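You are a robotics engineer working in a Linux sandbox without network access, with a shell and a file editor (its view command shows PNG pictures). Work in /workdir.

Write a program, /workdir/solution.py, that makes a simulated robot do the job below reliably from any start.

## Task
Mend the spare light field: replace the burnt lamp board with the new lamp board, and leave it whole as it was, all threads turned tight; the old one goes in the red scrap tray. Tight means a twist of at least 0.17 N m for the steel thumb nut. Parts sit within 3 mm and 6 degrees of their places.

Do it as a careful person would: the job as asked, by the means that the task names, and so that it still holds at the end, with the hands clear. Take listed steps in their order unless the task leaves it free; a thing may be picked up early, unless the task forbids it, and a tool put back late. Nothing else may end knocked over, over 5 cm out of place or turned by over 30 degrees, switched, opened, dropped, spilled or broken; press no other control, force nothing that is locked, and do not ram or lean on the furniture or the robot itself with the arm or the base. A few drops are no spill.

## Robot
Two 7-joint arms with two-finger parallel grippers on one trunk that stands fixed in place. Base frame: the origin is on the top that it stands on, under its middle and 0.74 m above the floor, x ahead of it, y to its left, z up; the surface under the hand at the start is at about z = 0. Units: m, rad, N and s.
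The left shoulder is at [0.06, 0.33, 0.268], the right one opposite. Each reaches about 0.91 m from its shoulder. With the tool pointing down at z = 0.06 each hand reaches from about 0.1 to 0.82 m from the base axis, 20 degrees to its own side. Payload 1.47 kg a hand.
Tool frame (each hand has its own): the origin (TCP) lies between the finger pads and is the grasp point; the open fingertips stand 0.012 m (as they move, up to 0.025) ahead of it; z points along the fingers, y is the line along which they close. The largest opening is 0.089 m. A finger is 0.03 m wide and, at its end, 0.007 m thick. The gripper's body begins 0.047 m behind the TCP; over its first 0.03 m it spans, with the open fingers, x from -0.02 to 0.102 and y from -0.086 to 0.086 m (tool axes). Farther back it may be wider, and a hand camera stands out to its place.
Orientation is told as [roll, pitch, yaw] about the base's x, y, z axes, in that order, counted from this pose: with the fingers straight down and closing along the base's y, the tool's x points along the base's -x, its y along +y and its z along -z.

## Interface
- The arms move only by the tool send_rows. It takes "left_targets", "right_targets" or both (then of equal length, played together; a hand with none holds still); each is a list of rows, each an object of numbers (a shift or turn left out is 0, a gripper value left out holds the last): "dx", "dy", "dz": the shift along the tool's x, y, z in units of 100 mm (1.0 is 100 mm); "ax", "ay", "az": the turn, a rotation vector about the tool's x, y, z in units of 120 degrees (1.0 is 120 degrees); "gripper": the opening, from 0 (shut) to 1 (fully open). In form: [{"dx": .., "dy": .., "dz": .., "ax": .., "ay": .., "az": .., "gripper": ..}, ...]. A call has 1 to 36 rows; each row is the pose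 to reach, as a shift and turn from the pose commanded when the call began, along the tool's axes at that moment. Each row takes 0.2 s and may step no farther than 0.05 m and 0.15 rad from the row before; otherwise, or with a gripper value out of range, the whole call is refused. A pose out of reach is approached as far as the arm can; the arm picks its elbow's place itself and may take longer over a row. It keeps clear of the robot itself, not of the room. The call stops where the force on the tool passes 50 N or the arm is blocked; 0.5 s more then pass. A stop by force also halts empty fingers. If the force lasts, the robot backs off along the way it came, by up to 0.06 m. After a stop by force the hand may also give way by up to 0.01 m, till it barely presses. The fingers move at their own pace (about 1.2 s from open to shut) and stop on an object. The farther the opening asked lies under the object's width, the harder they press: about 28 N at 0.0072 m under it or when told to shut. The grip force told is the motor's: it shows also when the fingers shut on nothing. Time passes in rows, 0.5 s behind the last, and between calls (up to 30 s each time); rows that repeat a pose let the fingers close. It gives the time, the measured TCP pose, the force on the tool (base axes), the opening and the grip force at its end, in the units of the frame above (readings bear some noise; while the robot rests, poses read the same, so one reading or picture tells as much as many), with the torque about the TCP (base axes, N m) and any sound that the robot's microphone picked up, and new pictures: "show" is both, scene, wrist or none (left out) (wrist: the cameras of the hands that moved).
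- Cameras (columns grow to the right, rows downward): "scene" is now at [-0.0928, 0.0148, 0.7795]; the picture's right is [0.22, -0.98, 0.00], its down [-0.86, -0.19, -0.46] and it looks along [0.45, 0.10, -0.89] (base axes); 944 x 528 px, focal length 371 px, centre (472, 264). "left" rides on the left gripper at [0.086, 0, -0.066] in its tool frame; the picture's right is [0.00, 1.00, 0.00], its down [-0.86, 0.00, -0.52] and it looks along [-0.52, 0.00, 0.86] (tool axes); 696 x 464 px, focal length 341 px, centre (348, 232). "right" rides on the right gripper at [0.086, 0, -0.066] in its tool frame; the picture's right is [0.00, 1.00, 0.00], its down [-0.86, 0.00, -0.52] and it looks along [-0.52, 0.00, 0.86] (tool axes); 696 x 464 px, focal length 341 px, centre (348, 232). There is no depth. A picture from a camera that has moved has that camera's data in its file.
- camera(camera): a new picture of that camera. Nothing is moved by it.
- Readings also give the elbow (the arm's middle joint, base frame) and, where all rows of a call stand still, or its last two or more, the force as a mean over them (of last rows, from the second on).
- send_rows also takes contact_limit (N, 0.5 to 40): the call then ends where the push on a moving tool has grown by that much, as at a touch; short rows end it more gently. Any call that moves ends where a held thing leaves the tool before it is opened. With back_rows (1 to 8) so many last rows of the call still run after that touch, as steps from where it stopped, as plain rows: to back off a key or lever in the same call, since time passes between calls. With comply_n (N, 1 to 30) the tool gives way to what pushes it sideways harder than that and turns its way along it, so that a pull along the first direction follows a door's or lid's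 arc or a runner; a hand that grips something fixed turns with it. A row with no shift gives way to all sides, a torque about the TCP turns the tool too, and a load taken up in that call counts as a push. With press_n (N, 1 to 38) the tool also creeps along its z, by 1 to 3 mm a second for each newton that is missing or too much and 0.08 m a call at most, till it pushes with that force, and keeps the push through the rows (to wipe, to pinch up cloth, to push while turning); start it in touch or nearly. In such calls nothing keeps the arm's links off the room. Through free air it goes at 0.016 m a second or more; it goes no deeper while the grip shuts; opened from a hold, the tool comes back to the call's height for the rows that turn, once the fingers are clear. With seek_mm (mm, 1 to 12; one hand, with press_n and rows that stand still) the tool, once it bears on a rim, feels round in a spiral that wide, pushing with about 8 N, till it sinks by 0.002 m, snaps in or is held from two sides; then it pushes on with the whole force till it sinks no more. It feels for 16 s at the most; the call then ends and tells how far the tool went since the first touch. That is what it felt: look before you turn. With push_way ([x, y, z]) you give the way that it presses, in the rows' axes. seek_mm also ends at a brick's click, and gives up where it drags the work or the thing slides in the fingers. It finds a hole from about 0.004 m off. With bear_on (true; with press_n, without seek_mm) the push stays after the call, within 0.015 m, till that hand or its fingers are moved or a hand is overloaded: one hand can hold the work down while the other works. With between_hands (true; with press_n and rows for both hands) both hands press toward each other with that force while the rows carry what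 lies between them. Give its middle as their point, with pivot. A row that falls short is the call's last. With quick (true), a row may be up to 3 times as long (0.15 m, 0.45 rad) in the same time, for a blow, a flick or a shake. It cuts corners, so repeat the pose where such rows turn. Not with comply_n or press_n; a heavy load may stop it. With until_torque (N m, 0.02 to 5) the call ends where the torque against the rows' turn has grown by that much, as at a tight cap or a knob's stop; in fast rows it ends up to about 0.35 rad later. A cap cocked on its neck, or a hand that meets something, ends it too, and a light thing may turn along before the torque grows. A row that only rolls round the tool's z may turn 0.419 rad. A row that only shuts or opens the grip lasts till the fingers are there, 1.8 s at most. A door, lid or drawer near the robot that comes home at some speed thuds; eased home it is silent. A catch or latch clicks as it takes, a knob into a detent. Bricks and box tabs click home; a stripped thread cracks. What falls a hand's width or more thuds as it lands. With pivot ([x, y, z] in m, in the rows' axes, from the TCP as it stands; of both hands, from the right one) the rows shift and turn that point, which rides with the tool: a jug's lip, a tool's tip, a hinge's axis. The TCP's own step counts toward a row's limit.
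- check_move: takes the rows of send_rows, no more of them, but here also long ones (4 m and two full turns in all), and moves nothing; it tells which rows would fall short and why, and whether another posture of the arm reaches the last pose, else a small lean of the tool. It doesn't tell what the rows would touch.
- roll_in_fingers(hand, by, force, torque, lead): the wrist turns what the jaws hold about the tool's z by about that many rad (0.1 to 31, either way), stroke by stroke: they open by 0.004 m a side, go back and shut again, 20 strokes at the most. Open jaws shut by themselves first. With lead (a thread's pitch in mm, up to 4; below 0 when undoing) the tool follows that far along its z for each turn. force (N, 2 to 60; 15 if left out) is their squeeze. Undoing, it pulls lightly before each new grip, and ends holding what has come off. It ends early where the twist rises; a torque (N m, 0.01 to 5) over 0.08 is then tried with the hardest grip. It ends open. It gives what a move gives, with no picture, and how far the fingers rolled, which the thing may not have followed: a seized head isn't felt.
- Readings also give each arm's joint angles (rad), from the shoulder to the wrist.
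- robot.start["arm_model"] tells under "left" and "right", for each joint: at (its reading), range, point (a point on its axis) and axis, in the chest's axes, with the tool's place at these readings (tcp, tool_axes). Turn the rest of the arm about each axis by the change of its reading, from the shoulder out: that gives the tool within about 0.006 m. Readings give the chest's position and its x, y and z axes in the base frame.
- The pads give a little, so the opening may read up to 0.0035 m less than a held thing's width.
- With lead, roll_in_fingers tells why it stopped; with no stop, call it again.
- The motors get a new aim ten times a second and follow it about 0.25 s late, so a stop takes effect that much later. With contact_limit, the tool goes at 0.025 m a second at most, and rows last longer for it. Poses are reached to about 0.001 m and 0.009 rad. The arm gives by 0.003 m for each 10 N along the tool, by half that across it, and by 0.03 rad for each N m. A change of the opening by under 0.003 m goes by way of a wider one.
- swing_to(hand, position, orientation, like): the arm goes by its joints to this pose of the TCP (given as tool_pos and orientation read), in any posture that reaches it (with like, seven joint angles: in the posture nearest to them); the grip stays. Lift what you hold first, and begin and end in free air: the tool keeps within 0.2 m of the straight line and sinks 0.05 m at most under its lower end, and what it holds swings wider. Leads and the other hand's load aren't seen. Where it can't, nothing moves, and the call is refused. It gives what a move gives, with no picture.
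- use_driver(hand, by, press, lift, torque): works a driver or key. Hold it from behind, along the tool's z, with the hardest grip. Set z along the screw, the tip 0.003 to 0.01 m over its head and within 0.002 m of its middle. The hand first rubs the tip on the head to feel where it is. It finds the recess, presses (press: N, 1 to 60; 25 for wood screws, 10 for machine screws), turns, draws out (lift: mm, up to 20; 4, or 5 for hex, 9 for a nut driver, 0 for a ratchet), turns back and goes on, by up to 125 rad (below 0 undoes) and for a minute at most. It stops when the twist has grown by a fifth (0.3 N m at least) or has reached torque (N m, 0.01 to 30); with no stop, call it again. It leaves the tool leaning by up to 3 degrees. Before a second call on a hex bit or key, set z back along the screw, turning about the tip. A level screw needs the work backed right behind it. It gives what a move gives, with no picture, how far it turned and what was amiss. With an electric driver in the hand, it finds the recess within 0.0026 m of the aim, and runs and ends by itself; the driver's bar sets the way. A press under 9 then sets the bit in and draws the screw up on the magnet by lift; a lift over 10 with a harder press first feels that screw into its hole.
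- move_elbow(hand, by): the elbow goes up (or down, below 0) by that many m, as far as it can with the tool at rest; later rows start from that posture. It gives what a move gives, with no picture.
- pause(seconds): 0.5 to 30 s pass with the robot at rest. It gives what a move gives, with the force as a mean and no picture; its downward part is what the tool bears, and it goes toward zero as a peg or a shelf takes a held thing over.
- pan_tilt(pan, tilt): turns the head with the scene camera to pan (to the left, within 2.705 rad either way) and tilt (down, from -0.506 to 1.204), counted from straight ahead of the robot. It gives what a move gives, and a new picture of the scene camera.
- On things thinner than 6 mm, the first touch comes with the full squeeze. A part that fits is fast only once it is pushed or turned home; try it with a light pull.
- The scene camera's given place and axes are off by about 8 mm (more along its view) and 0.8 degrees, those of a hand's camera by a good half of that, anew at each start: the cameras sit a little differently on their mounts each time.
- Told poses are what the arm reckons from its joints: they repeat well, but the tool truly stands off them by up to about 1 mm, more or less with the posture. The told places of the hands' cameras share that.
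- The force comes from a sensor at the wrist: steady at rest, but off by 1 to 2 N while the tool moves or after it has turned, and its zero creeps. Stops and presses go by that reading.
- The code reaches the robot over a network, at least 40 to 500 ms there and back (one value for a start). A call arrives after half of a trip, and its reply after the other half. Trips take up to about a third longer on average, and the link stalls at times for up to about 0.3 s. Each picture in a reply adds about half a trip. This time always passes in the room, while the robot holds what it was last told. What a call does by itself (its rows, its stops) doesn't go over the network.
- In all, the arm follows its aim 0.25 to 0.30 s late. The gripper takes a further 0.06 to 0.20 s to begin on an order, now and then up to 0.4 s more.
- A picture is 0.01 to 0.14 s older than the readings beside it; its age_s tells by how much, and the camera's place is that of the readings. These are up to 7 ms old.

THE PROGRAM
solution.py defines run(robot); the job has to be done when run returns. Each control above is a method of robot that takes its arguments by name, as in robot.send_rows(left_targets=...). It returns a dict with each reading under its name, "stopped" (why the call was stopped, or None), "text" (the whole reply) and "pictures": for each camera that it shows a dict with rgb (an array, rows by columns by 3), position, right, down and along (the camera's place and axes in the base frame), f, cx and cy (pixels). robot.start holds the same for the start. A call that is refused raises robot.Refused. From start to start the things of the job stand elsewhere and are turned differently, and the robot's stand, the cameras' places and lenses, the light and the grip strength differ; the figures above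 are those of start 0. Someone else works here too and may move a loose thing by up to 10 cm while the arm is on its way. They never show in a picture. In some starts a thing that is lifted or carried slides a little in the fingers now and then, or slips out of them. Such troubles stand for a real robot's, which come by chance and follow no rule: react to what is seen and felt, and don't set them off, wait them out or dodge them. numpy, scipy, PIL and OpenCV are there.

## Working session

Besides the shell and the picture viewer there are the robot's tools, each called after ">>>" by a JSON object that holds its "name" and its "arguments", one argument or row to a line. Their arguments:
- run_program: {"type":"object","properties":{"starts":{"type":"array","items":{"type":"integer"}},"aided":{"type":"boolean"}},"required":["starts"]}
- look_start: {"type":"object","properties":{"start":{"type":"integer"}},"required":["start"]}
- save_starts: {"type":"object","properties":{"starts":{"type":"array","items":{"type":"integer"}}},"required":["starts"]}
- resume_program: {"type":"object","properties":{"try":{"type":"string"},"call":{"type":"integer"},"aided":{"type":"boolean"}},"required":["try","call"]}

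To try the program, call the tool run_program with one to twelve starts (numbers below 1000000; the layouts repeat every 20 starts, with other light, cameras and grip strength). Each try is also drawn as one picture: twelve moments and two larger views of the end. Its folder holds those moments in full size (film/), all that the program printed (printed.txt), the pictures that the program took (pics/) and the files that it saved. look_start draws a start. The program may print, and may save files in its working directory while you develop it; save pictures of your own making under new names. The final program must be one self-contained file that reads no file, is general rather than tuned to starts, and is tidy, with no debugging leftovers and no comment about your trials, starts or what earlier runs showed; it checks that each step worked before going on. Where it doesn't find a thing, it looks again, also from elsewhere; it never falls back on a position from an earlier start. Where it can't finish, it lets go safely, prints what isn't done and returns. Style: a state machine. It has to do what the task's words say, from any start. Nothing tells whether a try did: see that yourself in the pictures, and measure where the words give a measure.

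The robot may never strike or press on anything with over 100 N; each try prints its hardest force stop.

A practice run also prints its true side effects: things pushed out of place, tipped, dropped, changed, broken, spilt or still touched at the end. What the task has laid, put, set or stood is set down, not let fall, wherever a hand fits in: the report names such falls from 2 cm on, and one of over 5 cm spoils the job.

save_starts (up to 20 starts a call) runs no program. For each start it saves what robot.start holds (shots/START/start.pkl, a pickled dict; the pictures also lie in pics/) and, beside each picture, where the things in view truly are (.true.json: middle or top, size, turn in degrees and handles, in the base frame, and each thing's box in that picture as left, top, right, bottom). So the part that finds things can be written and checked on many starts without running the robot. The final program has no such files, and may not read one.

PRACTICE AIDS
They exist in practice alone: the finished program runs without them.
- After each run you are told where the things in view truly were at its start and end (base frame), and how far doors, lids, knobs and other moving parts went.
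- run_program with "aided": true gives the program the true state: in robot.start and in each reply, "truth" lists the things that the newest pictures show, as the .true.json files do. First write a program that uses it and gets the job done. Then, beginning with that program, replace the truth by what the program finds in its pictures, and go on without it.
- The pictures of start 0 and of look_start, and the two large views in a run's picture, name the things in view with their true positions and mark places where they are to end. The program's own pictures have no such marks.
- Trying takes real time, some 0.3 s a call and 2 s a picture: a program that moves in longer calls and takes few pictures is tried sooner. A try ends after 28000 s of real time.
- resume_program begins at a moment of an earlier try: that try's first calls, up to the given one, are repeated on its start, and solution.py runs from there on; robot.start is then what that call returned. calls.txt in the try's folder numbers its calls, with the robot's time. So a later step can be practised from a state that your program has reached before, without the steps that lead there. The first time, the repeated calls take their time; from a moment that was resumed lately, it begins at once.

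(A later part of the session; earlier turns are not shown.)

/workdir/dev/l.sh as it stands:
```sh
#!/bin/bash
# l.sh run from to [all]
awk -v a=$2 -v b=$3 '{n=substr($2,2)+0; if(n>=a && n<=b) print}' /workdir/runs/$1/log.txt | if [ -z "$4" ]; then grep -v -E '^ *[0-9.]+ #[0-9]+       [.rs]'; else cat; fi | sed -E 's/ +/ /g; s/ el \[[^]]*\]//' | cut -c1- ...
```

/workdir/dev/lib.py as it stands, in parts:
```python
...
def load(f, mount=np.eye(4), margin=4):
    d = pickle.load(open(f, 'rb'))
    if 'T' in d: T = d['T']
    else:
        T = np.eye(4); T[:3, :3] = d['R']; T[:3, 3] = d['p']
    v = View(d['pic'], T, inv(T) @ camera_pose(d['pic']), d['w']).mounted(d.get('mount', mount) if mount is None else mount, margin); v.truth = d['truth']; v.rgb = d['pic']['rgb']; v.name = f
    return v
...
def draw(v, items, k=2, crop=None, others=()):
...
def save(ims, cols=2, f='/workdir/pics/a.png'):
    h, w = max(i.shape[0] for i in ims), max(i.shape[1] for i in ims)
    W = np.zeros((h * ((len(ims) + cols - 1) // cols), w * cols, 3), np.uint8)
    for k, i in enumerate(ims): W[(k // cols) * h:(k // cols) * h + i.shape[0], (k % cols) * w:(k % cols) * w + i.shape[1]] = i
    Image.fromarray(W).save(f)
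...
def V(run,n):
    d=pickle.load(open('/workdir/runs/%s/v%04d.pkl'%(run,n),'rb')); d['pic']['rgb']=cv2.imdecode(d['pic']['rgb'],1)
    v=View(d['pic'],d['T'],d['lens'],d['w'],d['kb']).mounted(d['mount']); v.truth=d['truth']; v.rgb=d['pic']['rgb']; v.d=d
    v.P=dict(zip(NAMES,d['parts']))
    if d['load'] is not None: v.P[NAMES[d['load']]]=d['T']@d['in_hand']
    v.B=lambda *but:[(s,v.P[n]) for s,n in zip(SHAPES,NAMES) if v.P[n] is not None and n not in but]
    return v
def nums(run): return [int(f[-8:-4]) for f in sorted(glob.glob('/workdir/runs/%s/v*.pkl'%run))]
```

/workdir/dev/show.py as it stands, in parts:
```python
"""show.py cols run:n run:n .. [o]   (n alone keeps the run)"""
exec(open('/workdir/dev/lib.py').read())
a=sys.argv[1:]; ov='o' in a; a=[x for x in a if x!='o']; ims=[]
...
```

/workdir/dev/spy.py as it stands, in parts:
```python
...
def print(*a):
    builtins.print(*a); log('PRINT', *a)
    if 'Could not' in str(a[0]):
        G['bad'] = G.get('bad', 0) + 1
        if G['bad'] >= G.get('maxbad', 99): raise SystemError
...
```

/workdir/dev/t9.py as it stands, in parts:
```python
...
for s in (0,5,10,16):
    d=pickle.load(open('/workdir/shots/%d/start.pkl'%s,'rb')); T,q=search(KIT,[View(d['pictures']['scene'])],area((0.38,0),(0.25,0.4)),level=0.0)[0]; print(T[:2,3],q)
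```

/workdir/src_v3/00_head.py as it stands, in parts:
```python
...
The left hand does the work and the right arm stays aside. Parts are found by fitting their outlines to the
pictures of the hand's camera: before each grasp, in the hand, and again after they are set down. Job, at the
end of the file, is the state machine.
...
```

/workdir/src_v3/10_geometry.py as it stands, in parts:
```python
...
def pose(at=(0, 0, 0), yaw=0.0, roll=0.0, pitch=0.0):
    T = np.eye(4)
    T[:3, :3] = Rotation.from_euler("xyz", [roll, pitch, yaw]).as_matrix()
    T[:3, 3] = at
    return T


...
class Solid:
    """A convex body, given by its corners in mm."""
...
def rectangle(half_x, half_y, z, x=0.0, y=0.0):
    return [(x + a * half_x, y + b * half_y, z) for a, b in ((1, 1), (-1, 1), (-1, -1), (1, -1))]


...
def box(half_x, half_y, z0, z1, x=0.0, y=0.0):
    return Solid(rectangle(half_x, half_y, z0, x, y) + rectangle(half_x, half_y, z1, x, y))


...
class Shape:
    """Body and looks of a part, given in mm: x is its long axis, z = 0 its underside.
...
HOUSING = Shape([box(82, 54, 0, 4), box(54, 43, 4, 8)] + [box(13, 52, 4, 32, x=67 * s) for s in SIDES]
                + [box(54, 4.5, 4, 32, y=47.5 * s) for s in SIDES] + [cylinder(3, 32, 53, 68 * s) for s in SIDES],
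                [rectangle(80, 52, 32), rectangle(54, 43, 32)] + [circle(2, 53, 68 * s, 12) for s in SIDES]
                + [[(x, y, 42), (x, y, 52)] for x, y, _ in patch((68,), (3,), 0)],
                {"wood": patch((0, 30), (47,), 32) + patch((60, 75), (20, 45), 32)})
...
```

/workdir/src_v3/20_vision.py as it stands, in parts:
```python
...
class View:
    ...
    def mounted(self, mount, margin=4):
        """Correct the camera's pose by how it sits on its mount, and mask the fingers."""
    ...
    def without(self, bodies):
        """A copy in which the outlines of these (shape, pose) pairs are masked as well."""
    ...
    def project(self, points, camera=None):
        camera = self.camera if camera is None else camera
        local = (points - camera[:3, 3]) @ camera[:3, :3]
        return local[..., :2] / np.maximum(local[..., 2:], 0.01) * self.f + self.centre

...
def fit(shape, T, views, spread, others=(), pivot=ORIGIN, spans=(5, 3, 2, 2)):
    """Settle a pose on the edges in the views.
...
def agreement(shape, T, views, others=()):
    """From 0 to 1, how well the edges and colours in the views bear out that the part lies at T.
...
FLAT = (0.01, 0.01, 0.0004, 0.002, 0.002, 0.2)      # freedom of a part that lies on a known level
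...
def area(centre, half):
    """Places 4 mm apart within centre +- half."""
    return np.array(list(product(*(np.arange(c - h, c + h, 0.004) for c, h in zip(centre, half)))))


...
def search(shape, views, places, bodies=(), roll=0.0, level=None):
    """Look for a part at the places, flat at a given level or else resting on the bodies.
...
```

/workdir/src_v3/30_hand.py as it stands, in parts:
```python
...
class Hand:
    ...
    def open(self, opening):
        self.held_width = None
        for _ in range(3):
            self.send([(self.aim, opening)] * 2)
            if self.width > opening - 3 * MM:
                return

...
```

View /workdir/pics/a.png

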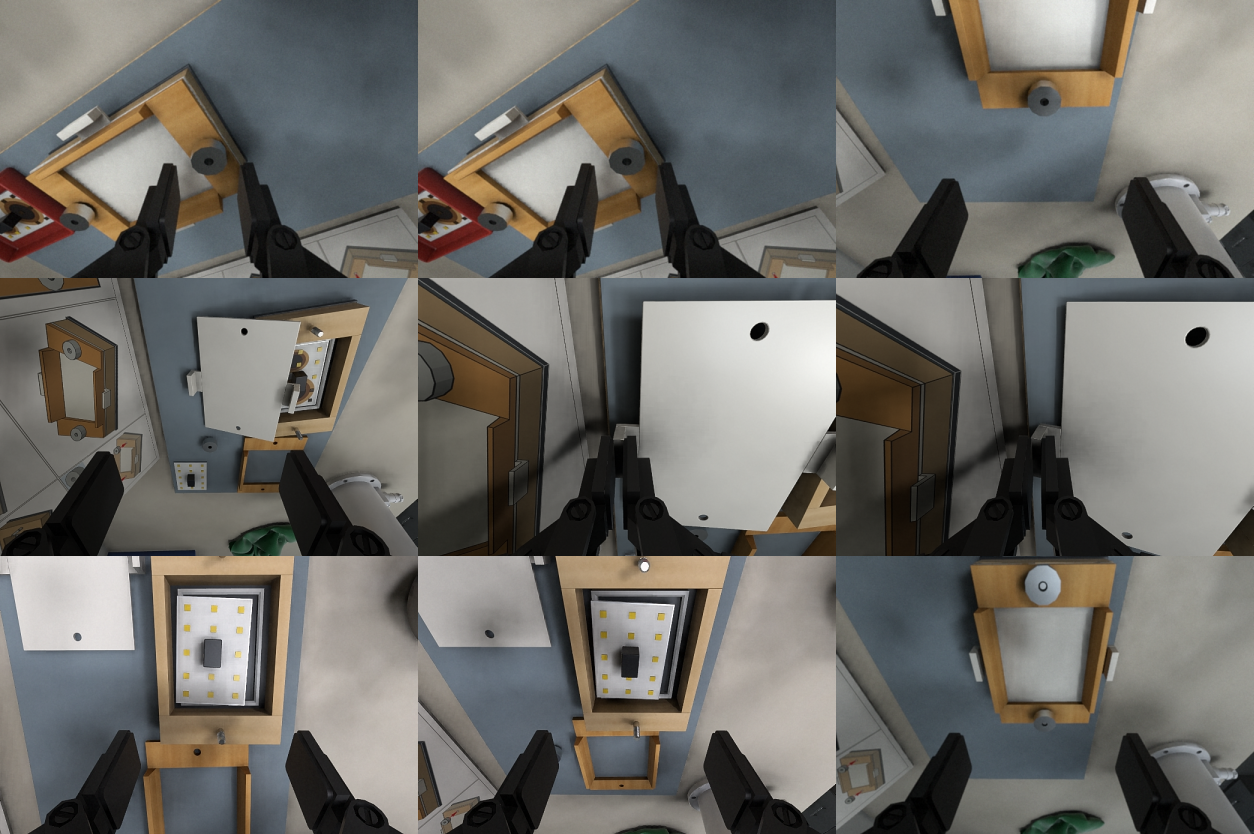

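```bash
cd /workdir && dev/l.sh 015_start9 268 340 | cut -c1-150; echo; dev/l.sh 015_start11 295 346 all | grep -v ' \. ' | cut -c1-150; echo;  dev/l.sh 015_start5 428 444 | cut -c1-150; dev/l.sh 015_start5 466 492 | cut -c1-150; dev/l.sh 015_start5 630 711 all | grep -v -E ' \. |[rs][0-9]? nut'| cut -c1-150;  dev/l.sh 015_start5 671 674 all | cut -c1-150
```

```text
 602.9 #273 seen nut [319.2 -82.9 16.2] y90.0 t0.0 ERR [0.2 0.1 0.2] y-134.0 t0 q0.74
 623.8 #283 seen nut [363.6 166.9 16.3] y90.0 t0.0 ERR [-0.4 -0.1 0.3] y-113.0 t0 q0.82
 636.4 #288 seen pane [252.2 45.7 49. ] y97.8 t0.0 ERR [ 0.2 0.7 -0. ] y-82.0 t0 q0.89
 636.4 #288 field housing [251.7 45.3 35.5] y97.8 t0.0 ERR [-0.3 0.3 -0.5] y-82.0 t0
 646.8 #295 reached pane [252.3 45.7 48.9] y97.8 t0.0 ERR [ 0.3 0.7 -0.1] y-82.0 t0 cost 0.00 [ 0. -63. 29.17]
 653.8 #298 in hand [ 0.09 62.9 29.32] [0.14 0.36 0.15] pane [252.9 46.1 76.5] y97.8 t0.1 ERR [-0.1 0.1 -0.5] y-82.0 t0
 655.4 #299 INJECT drop pane 1
 658.5 #300 PRINT Could not take off the pane yet: the part slipped out of the fingers
 658.5 #300 STATE recover 
 666.8 #305 STATE take_off pane
 681.1 #313 seen pane [327.4 49.2 40.7] y92.3 t21.0 ERR [ 0.4 0.2 -0.3] y-88.0 t21 q0.87
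 692.4 #321 reached pane [327.4 49.3 40.6] y92.3 t21.0 ERR [ 0.4 0.3 -0.4] y-88.0 t21 cost 0.20 [ 0. -63. 31.17]
 699.3 #324 in hand [-0.21 62.52 38.63] [0.2 2.25 0.36] pane [324.5 49.6 61.9] y92.0 t18.7 ERR [-0.5 0.6 -0.1] y-88.0 t19
 705.1 #328 in hand [-0.13 63.92 30.73] [ 0.1 -4.67 0.17] pane [370.1 51. 40.6] y89.8 t7.2 ERR [ 0.1 -0. -0.4] y-90.0 t7
 709.6 #330 in hand [-0.26 65.07 19.28] [ 0.31 -6.21 0.9 ] pane [368.7 50.6 30.2] y89.8 t2.6 ERR [-2.3 0.6 -2.8] y-90.0 t14
 709.6 #330 lowered 16.2 goal [370.03 50.5 9. ] off [-1.71 0.2 13.23] tilt 2.6
 716.0 #334 in hand [-0.03 64.03 18.18] [ 0.3 -3.56 0.44] pane [375.2 -89.8 33.5] y89.9 t2.9 ERR [-0.8 0.2 6.5] y-90.0 t5
 721.0 #337 in hand [ 0.07 63.67 14.74] [ 0.35 -1.97 0.41] pane [375. -89.6 34.2] y90.0 t3.1 ERR [-1. 0.4 9.2] y-90.0 t7
 721.0 #337 lowered 20.8 goal [375.09 -89.5 9. ] off [ 0.31 -0.14 17.26] tilt 3.1
 722.9 #338 PRINT Could not take off the pane yet: there is no free spot for the pane
 722.9 #338 STATE recover 
 722.9 #338 PRINT Could not reach a free spot yet: there is no free spot for the pane
 728.7 #339 PRINT Could not set the part down yet: the part slipped out of the fingers

 713.5 #295 PRINT Could not fit the new lamp board yet: the part slipped out of the fingers
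 713.5 #295 STATE recover 
 722.2 #300 STATE mount new lamp board
 729.1 #304 r2 new [230.7 49.6 35.3] y89.9 t3.6 ERR [-0.3 -1.4 2.3] y-92.0 t0 q0.51
 729.1 #304 s new [231.3 51. 32.4] y-92.1 t0.3 ERR [ 0.3 0. -0.6] y-92.0 t0 q0.78
 729.1 #304 s new [232.4 43.5 31.9] y-91.1 t172.9 ERR [ 1.4 -7.5 -1.1] y-92.0 t0 q0.58
 740.9 #308 r2 new [231. 51.1 32.9] y-92.1 t0.2 ERR [ 0. 0.1 -0.1] y-92.0 t0 q0.78
 740.9 #308 NOT CONFIRMED new [231.3 51. 32.4] y-92.1 t0.3 ERR [ 0.3 0. -0.6] y-92.0 t0
 748.8 #312 r2 new [222.5 31.9 7.6] y179.8 t158.9 ERR [ -8.5 -19.1 -25.4] y-92.0 t0 q0.44
 748.8 #312 NOT CONFIRMED new [224.7 31.8 13.9] y177.2 t153.8 ERR [ -6.3 -19.2 -19.1] y-92.0 t0
 762.1 #318 r3 new [231.2 51. 32.7] y88.0 t2.2 ERR [ 0.2 0. -0.3] y-92.0 t0 q0.68
 762.1 #318 s new [231.2 51.1 33.6] y87.7 t0.8 ERR [0.2 0.1 0.6] y-92.0 t0 q0.75
 778.1 #322 r2 new [231.2 50.9 32.8] y87.9 t0.1 ERR [ 0.2 -0.1 -0.2] y-92.0 t0 q0.80
 778.1 #322 NOT CONFIRMED new [231.2 51.1 33.6] y87.7 t0.8 ERR [0.2 0.1 0.6] y-92.0 t0
 792.8 #328 r3 new [231.2 50.8 32.5] y88.1 t2.0 ERR [ 0.2 -0.2 -0.5] y-92.0 t0 q0.73
 792.8 #328 s new [231.1 50.8 32.4] y87.8 t1.1 ERR [ 0.1 -0.2 -0.6] y-92.0 t0 q0.75
 807.7 #332 r2 new [231.2 51. 32.9] y87.9 t0.2 ERR [ 0.2 -0. -0.1] y-92.0 t0 q0.78
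 807.7 #332 NOT CONFIRMED new [231.1 50.8 32.4] y87.8 t1.1 ERR [ 0.1 -0.2 -0.6] y-92.0 t0
 807.7 #332 PRINT Could not fit the new lamp board yet: the new lamp board is nowhere to be seen
 807.7 #332 STATE recover 
 817.5 #337 STATE mount new lamp board
 824.4 #341 r2 new [231.1 50.8 33.1] y87.9 t0.4 ERR [ 0.1 -0.2 0.1] y-92.0 t0 q0.79
 824.4 #341 s new [231.1 50.8 33.1] y87.9 t0.3 ERR [ 0.1 -0.2 0.1] y-92.0 t0 q0.79
 824.4 #341 s new [231. 50.9 18.9] y87.8 t178.5 ERR [ 0. -0.1 -14.1] y-92.0 t0 q0.80
 835.5 #345 r2 new [231.2 51.1 18.3] y87.9 t178.8 ERR [ 0.2 0.1 -14.7] y-92.0 t0 q0.78
 835.5 #345 seen new [231.2 51.1 18.3] y87.9 t178.8 ERR [ 0.2 0.1 -14.7] y-92.0 t0 q0.78
 835.5 #345 PRINT Could not fit the new lamp board yet: there is no way to grip the new lamp board
 835.5 #345 STATE recover 

1050.1 #429 in hand [-34.32 -45.87 41.9 ] [ 0.15 -9.4 -0.19] field frame [429.4 93.9 46.3] y90.0 t0.1 ERR [ 0.4 -0.1 -0.7] y-90.0 t0
1056.5 #432 in hand [-34.46 -46. 42.58] [ 0.51 -8.76 -0.43] field frame [289.5 94.2 86.3] y89.7 t0.8 ERR [ 0.5 -0.8 -0.7] y-90.0 t0
1067.1 #437 in hand [-34.36 -47.34 38.9 ] [ 0.31 -4.58 -0.32] field frame [288.4 93.8 58.3] y90.4 t3.8 ERR [ 0.4 -0.2 -0.7] y-89.0 t3
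1067.1 #437 lowered 8.0 goal [288.54 94. 44. ] off [ 0.56 -0.12 4.36] tilt 3.8
1079.0 #443 seen field frame [288.6 93.3 58.1] y90.5 t2.1 ERR [ 0.6 -0.7 0.1] y-89.0 t2 q0.80
1079.0 #443 PRINT Could not put the frame back yet: the frame does not sit in its place
1079.0 #443 STATE recover 
1126.4 #466 in hand [-34.4 45.6 42.55] [ 0.07 10.04 0.01] field frame [288. 277.9 32.9] y90.5 t0.4 ERR [ 0. -0.1 -1.1] y-90.0 t0
1133.3 #468 in hand [-34.21 45.53 42.12] [0.11 9.95 0.05] field frame [288.9 278.4 18.6] y90.0 t0.1 ERR [-0.1 0.4 -0.4] y-90.0 t0
1133.3 #468 lowered -0.2 goal [289.36 278.79 9. ] off [-0.51 -0.4 -0.36] tilt 0.1
1145.0 #474 seen field frame [289.3 277.9 18.9] y90.0 t0.0 ERR [ 0.3 -0.1 -0.1] y-90.0 t0 q0.89
1153.5 #478 seen pane [289.4 93.9 49. ] y90.1 t0.0 ERR [ 0.4 -1.1 -0. ] y-90.0 t0 q0.80
1153.5 #478 field housing [288.7 94. 35.5] y90.2 t0.0 ERR [-0.3 -1. -0.5] y-90.0 t0
1162.1 #482 PRINT Could not put the frame back yet: the frame is no longer where it was
1162.1 #482 STATE recover 
1171.8 #487 STATE mount frame
1179.9 #491 NOT CONFIRMED field frame [289.3 277.9 18.9] y90.0 t0.0 ERR [29.3 10.9 -0.1] y-91.0 t0
1525.3 #632 r2 field frame [289.3 94.3 54.3] y90.0 t0.5 ERR [ 0.3 -0.7 0.3] y-90.0 t0 q0.75
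1525.3 #632 seen field frame [289.2 94.3 54.3] y90.0 t0.0 ERR [ 0.2 -0.7 0.3] y-90.0 t0 q0.75
1525.3 #632 field housing [287.6 94.4 35.5] y88.9 t0.0 ERR [-1.4 -0.6 -0.5] y-90.0 t0
1540.1 #640 reached nut [424.8 -28.7 15.5] y90.0 t0.0 ERR [-0.2 -0.7 -0.5] y-67.0 t0 cost 0.00 [ 0. 0. 27.92]
1548.0 #643 in hand [-0.27 -0.37 27.57] [-0.24 1.33 -0.25] nut [425.1 -28. 44. ] y90.4 t1.5 ERR [ 0.1 -0. 0. ] y-67.0 t1
1556.8 #647 in hand [-0.26 -0.41 27.57] [ 0.38 1.37 -0.32] nut [288.4 161.8 84. ] y89.8 t1.5 ERR [ 0.4 -0.2 0. ] y-67.0 t1
1565.8 #652 in hand [-0.06 -0.03 27.87] [ 0.19 -0.28 -1.93] nut [288.2 162.4 62.9] y90.0 t1.3 ERR [ 0.2 -0.6 -0.1] y-67.0 t0
1565.8 #652 lowered -0.3 goal [288.92 162.39 56.5 ] off [-0.78 -0.11 -0.57] tilt 1.3
1577.7 #658 seen nut [288.5 162.4 63. ] y90.0 t0.0 ERR [ 0.5 -0.6 -0. ] y-68.0 t0 q0.68
1594.5 #664 reached nut [288.7 162.7 62.7] y90.0 t0.0 ERR [ 0.7 -0.3 -0.3] y-68.0 t0 cost 0.00 [ 0. 0. 28.]
1664.5 #678 r2 housing [289.2 94.2 35.5] y88.2 t0.0 ERR [ 0.2 -0.8 -0.5] y-89.0 t0 q0.00
1664.5 #678 NOT CONFIRMED housing [287.6 94.4 35.5] y88.9 t0.0 ERR [-1.4 -0.6 -0.5] y-89.0 t0
1680.0 #684 s housing [286.4 92.9 36.1] y90.2 t0.1 ERR [-2.6 -2.1 0.1] y-89.0 t0 q0.37
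1680.0 #684 PRINT Could not turn the second thumb nut tight yet: the light field is no longer where it was
1680.0 #684 STATE recover 
1692.9 #689 STATE fasten thumb nut
1692.9 #689 STATE mount thumb nut
1710.8 #698 seen nut [288.1 163. 56.2] y90.0 t0.0 ERR [ 0.1 -0. -0.8] y-105.0 t0 q0.70
1728.6 #705 reached nut [288.2 163.1 56.4] y90.0 t0.0 ERR [ 0.2 0.1 -0.6] y-105.0 t0 cost 0.00 [ 0. 0. 27.92]
1740.2 #711 PRINT Could not turn the second thumb nut tight yet: the thumb nut does not come free
1740.2 #711 STATE recover 
1649.3 #671 . send 28 {'until_torque': 0.12} p [288.8 163.2 78.3] o [0.0, 0.002, -1.044] F [-0.2, 0.3, -0.3] Tz 0.0 w 0.0356 q [-0.1 -0.5 0.8 2.9 0.6 
1653.0 #672 . send 28 {'until_torque': 0.12} p [288.4 162.8 78.3] o [-0.004, 0.004, 2.491] F [-0.1, 0.1, 0.9] Tz -0.27 w 0.0231 q [ 0.4 -0.4 0.3 2.9 0
1654.8 #673 . send 2 p [288.4 162.8 78.2] o [-0.003, 0.004, 2.494] F [0.0, 0.1, 0.0] Tz -0.03 w 0.0364 q [ 0.4 -0.4 0.3 2.9 0.2 0.6 -0.1] 
1656.2 #674 . send 1 p [288.7 162.6 102.6] o [-0.003, 0.004, 2.494] F [-0.1, 0.1, 0.2] Tz -0.03 w 0.0364 q [ 0.4 -0.5 0.3 2.9 0.2 0.7 -0.1] 
```

```bash
cd /workdir && python - <<'E'
exec(open('dev/lib.py').read())
ims=[]
for s in range(20):
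    d=pickle.load(open('shots/%d/start.pkl'%s,'rb')); im=d['pictures']['scene']['rgb'][:420,:760]
    im=cv2.resize(im,None,fx=0.42,fy=0.42,interpolation=cv2.INTER_AREA); cv2.putText(im,str(s),(4,14),0,0.5,(255,255,0)); ims.append(im)
save(ims,4)
E
```

```text
(no output)
```

View /workdir/pics/a.png

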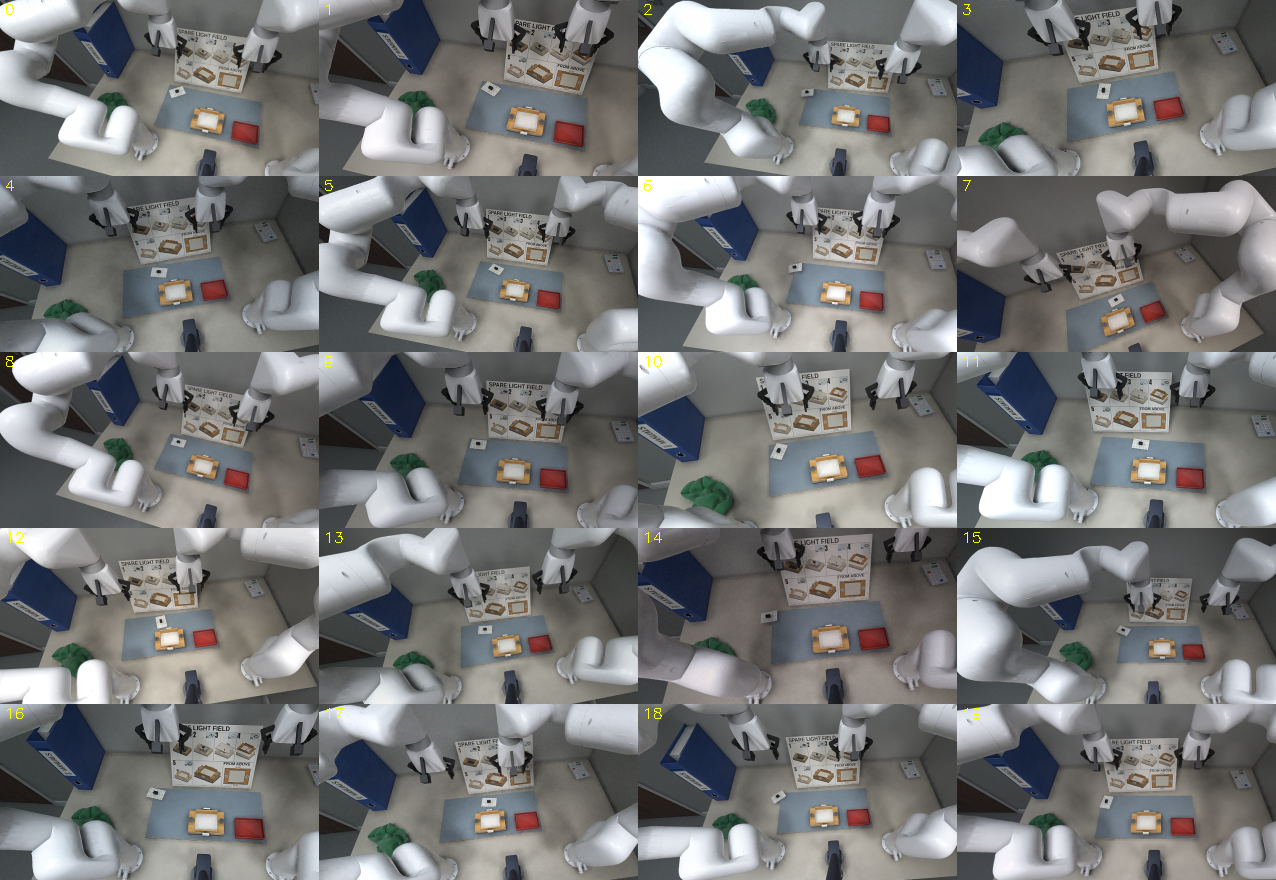

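```bash
cd /workdir && cat >> dev/lib.py <<'E'
def overviews(run):
    N=nums(run); late=V(run,N[16]); vs=[V(run,n) for n in N[:3]]
    for v in vs: v.mounted(late.d['mount']); v.kit_blue=late.d['kb']
    return vs,late
def runs(*pre):
    R={}
    for p in pre:
        for d in glob.glob('/workdir/runs/%s_*'%p): R[int(d.split('start')[1])]=d.split('/')[-1]
    return [R[k] for k in sorted(R)]
E
python - <<'E'
exec(open('dev/lib.py').read())
def leaf(top):
    sheet=[(-210,96,1),(210,96,1),(210,top,265),(-210,top,265)]
    return Shape([Solid(sheet+rectangle(210,96,0))],[sheet],{},spacing=10)
L={t:leaf(t) for t in (-25,-30,-35,-40,-45,-50)}
for run in runs('012','013','014')[::2]:
    vs,late=overviews(run); t=[t for v in vs for t in v.truth if 'leaflet' in t['name']][0]
    T=pose((*t['centre'][:2],0),math.radians(t['yaw']+180))
    o=[]
    for k,s in L.items():
        P=fit(s,T,vs,FLAT); o.append(agreement(s,P,vs))
    t0=time.time(); r=search(L[-40],[v.without(late.B()) for v in vs],area(late.P['kit'][:2,3],(0.35,0.35)),level=0.0)
    print(run,np.array(o),(P[:2,3]-T[:2,3])*1000,[(((Q[:2,3]-T[:2,3])*1000).round(),round(float(q),2)) for Q,q in r[:2]],round(time.time()-t0,1))
run='015_start11'; N=nums(run)
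ims=[]
for n in [n for n in N if 260<n<290]:
    v=V(run,n); print(n,v.project(v.P['housing'][None,:3,3]),v.d['load'])
E
```

```text
012_start0 [0.53 0.57 0.61 0.64 0.61 0.53] [0.02 1.6 ] [(array([0., 2.]), 0.64), (array([6., 9.]), 0.44)] 1.9
012_start2 [0.48 0.5  0.55 0.61 0.65 0.66] [-0.5  -0.22] [(array([-0.,  0.]), 0.61), (array([-2., 44.]), 0.12)] 1.8
013_start4 [0.75 0.72 0.68 0.65 0.61 0.56] [0.22 0.27] [(array([0., 0.]), 0.65), (array([   5., -108.]), 0.52)] 1.8
013_start6 [0.56 0.58 0.59 0.6  0.63 0.55] [1.42 0.54] [(array([2., 0.]), 0.6), (array([-4.,  0.]), 0.47)] 1.8
014_start8 [0.48 0.53 0.61 0.67 0.7  0.58] [ 0.74 -1.29] [(array([ 1., -1.]), 0.67), (array([ 1., -1.]), 0.67)] 1.8
012_start10 [0.49 0.56 0.62 0.67 0.68 0.58] [0.74 0.84] [(array([1., 1.]), 0.66), (array([1., 9.]), 0.41)] 1.8
013_start12 [0.53 0.52 0.51 0.52 0.53 0.45] [ 1.44 -1.48] [(array([2., 8.]), 0.36), (array([  1., -12.]), 0.34)] 1.8
014_start14 [0.51 0.55 0.58 0.61 0.63 0.58] [1.29 1.29] [(array([2., 1.]), 0.62), (array([ 2., 10.]), 0.43)] 1.7
014_start16 [0.49 0.51 0.53 0.55 0.6  0.52] [1.46 0.95] [(array([2., 1.]), 0.55), (array([ -4., -10.]), 0.38)] 1.7
014_start18 [0.61 0.59 0.58 0.61 0.64 0.66] [1.55 1.2 ] [(array([2., 1.]), 0.61), (array([  2., -10.]), 0.46)] 1.7
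262 [[353.98 237.12]] 3
266 [[333.1  473.95]] 3
268 [[332.51 499.22]] 3
272 [[334.09 456.62]] None
274 [[336.8  352.18]] None
276 [[670.2   42.12]] None
278 [[725.11  29.94]] None
280 [[351.91 161.84]] None
282 [[352.33 143.82]] None
286 [[813.72  77.37]] None
```

```bash
cd /workdir && python - <<'E'
exec(open('dev/lib.py').read())
S=Shape([box(1,1,0,1)],[rectangle(45.75,31.75,15),rectangle(49,35,15),rectangle(45.75,31.75,8)],{})
ims=[]
for n in (280,282):
    v=V('015_start11',n); ims.append(draw(v,[(S,v.P['housing'])],3,(250,20,460,280),[(HOUSING,v.P['housing'])]))
save(ims,2)
E
```

```text
(no output)
```

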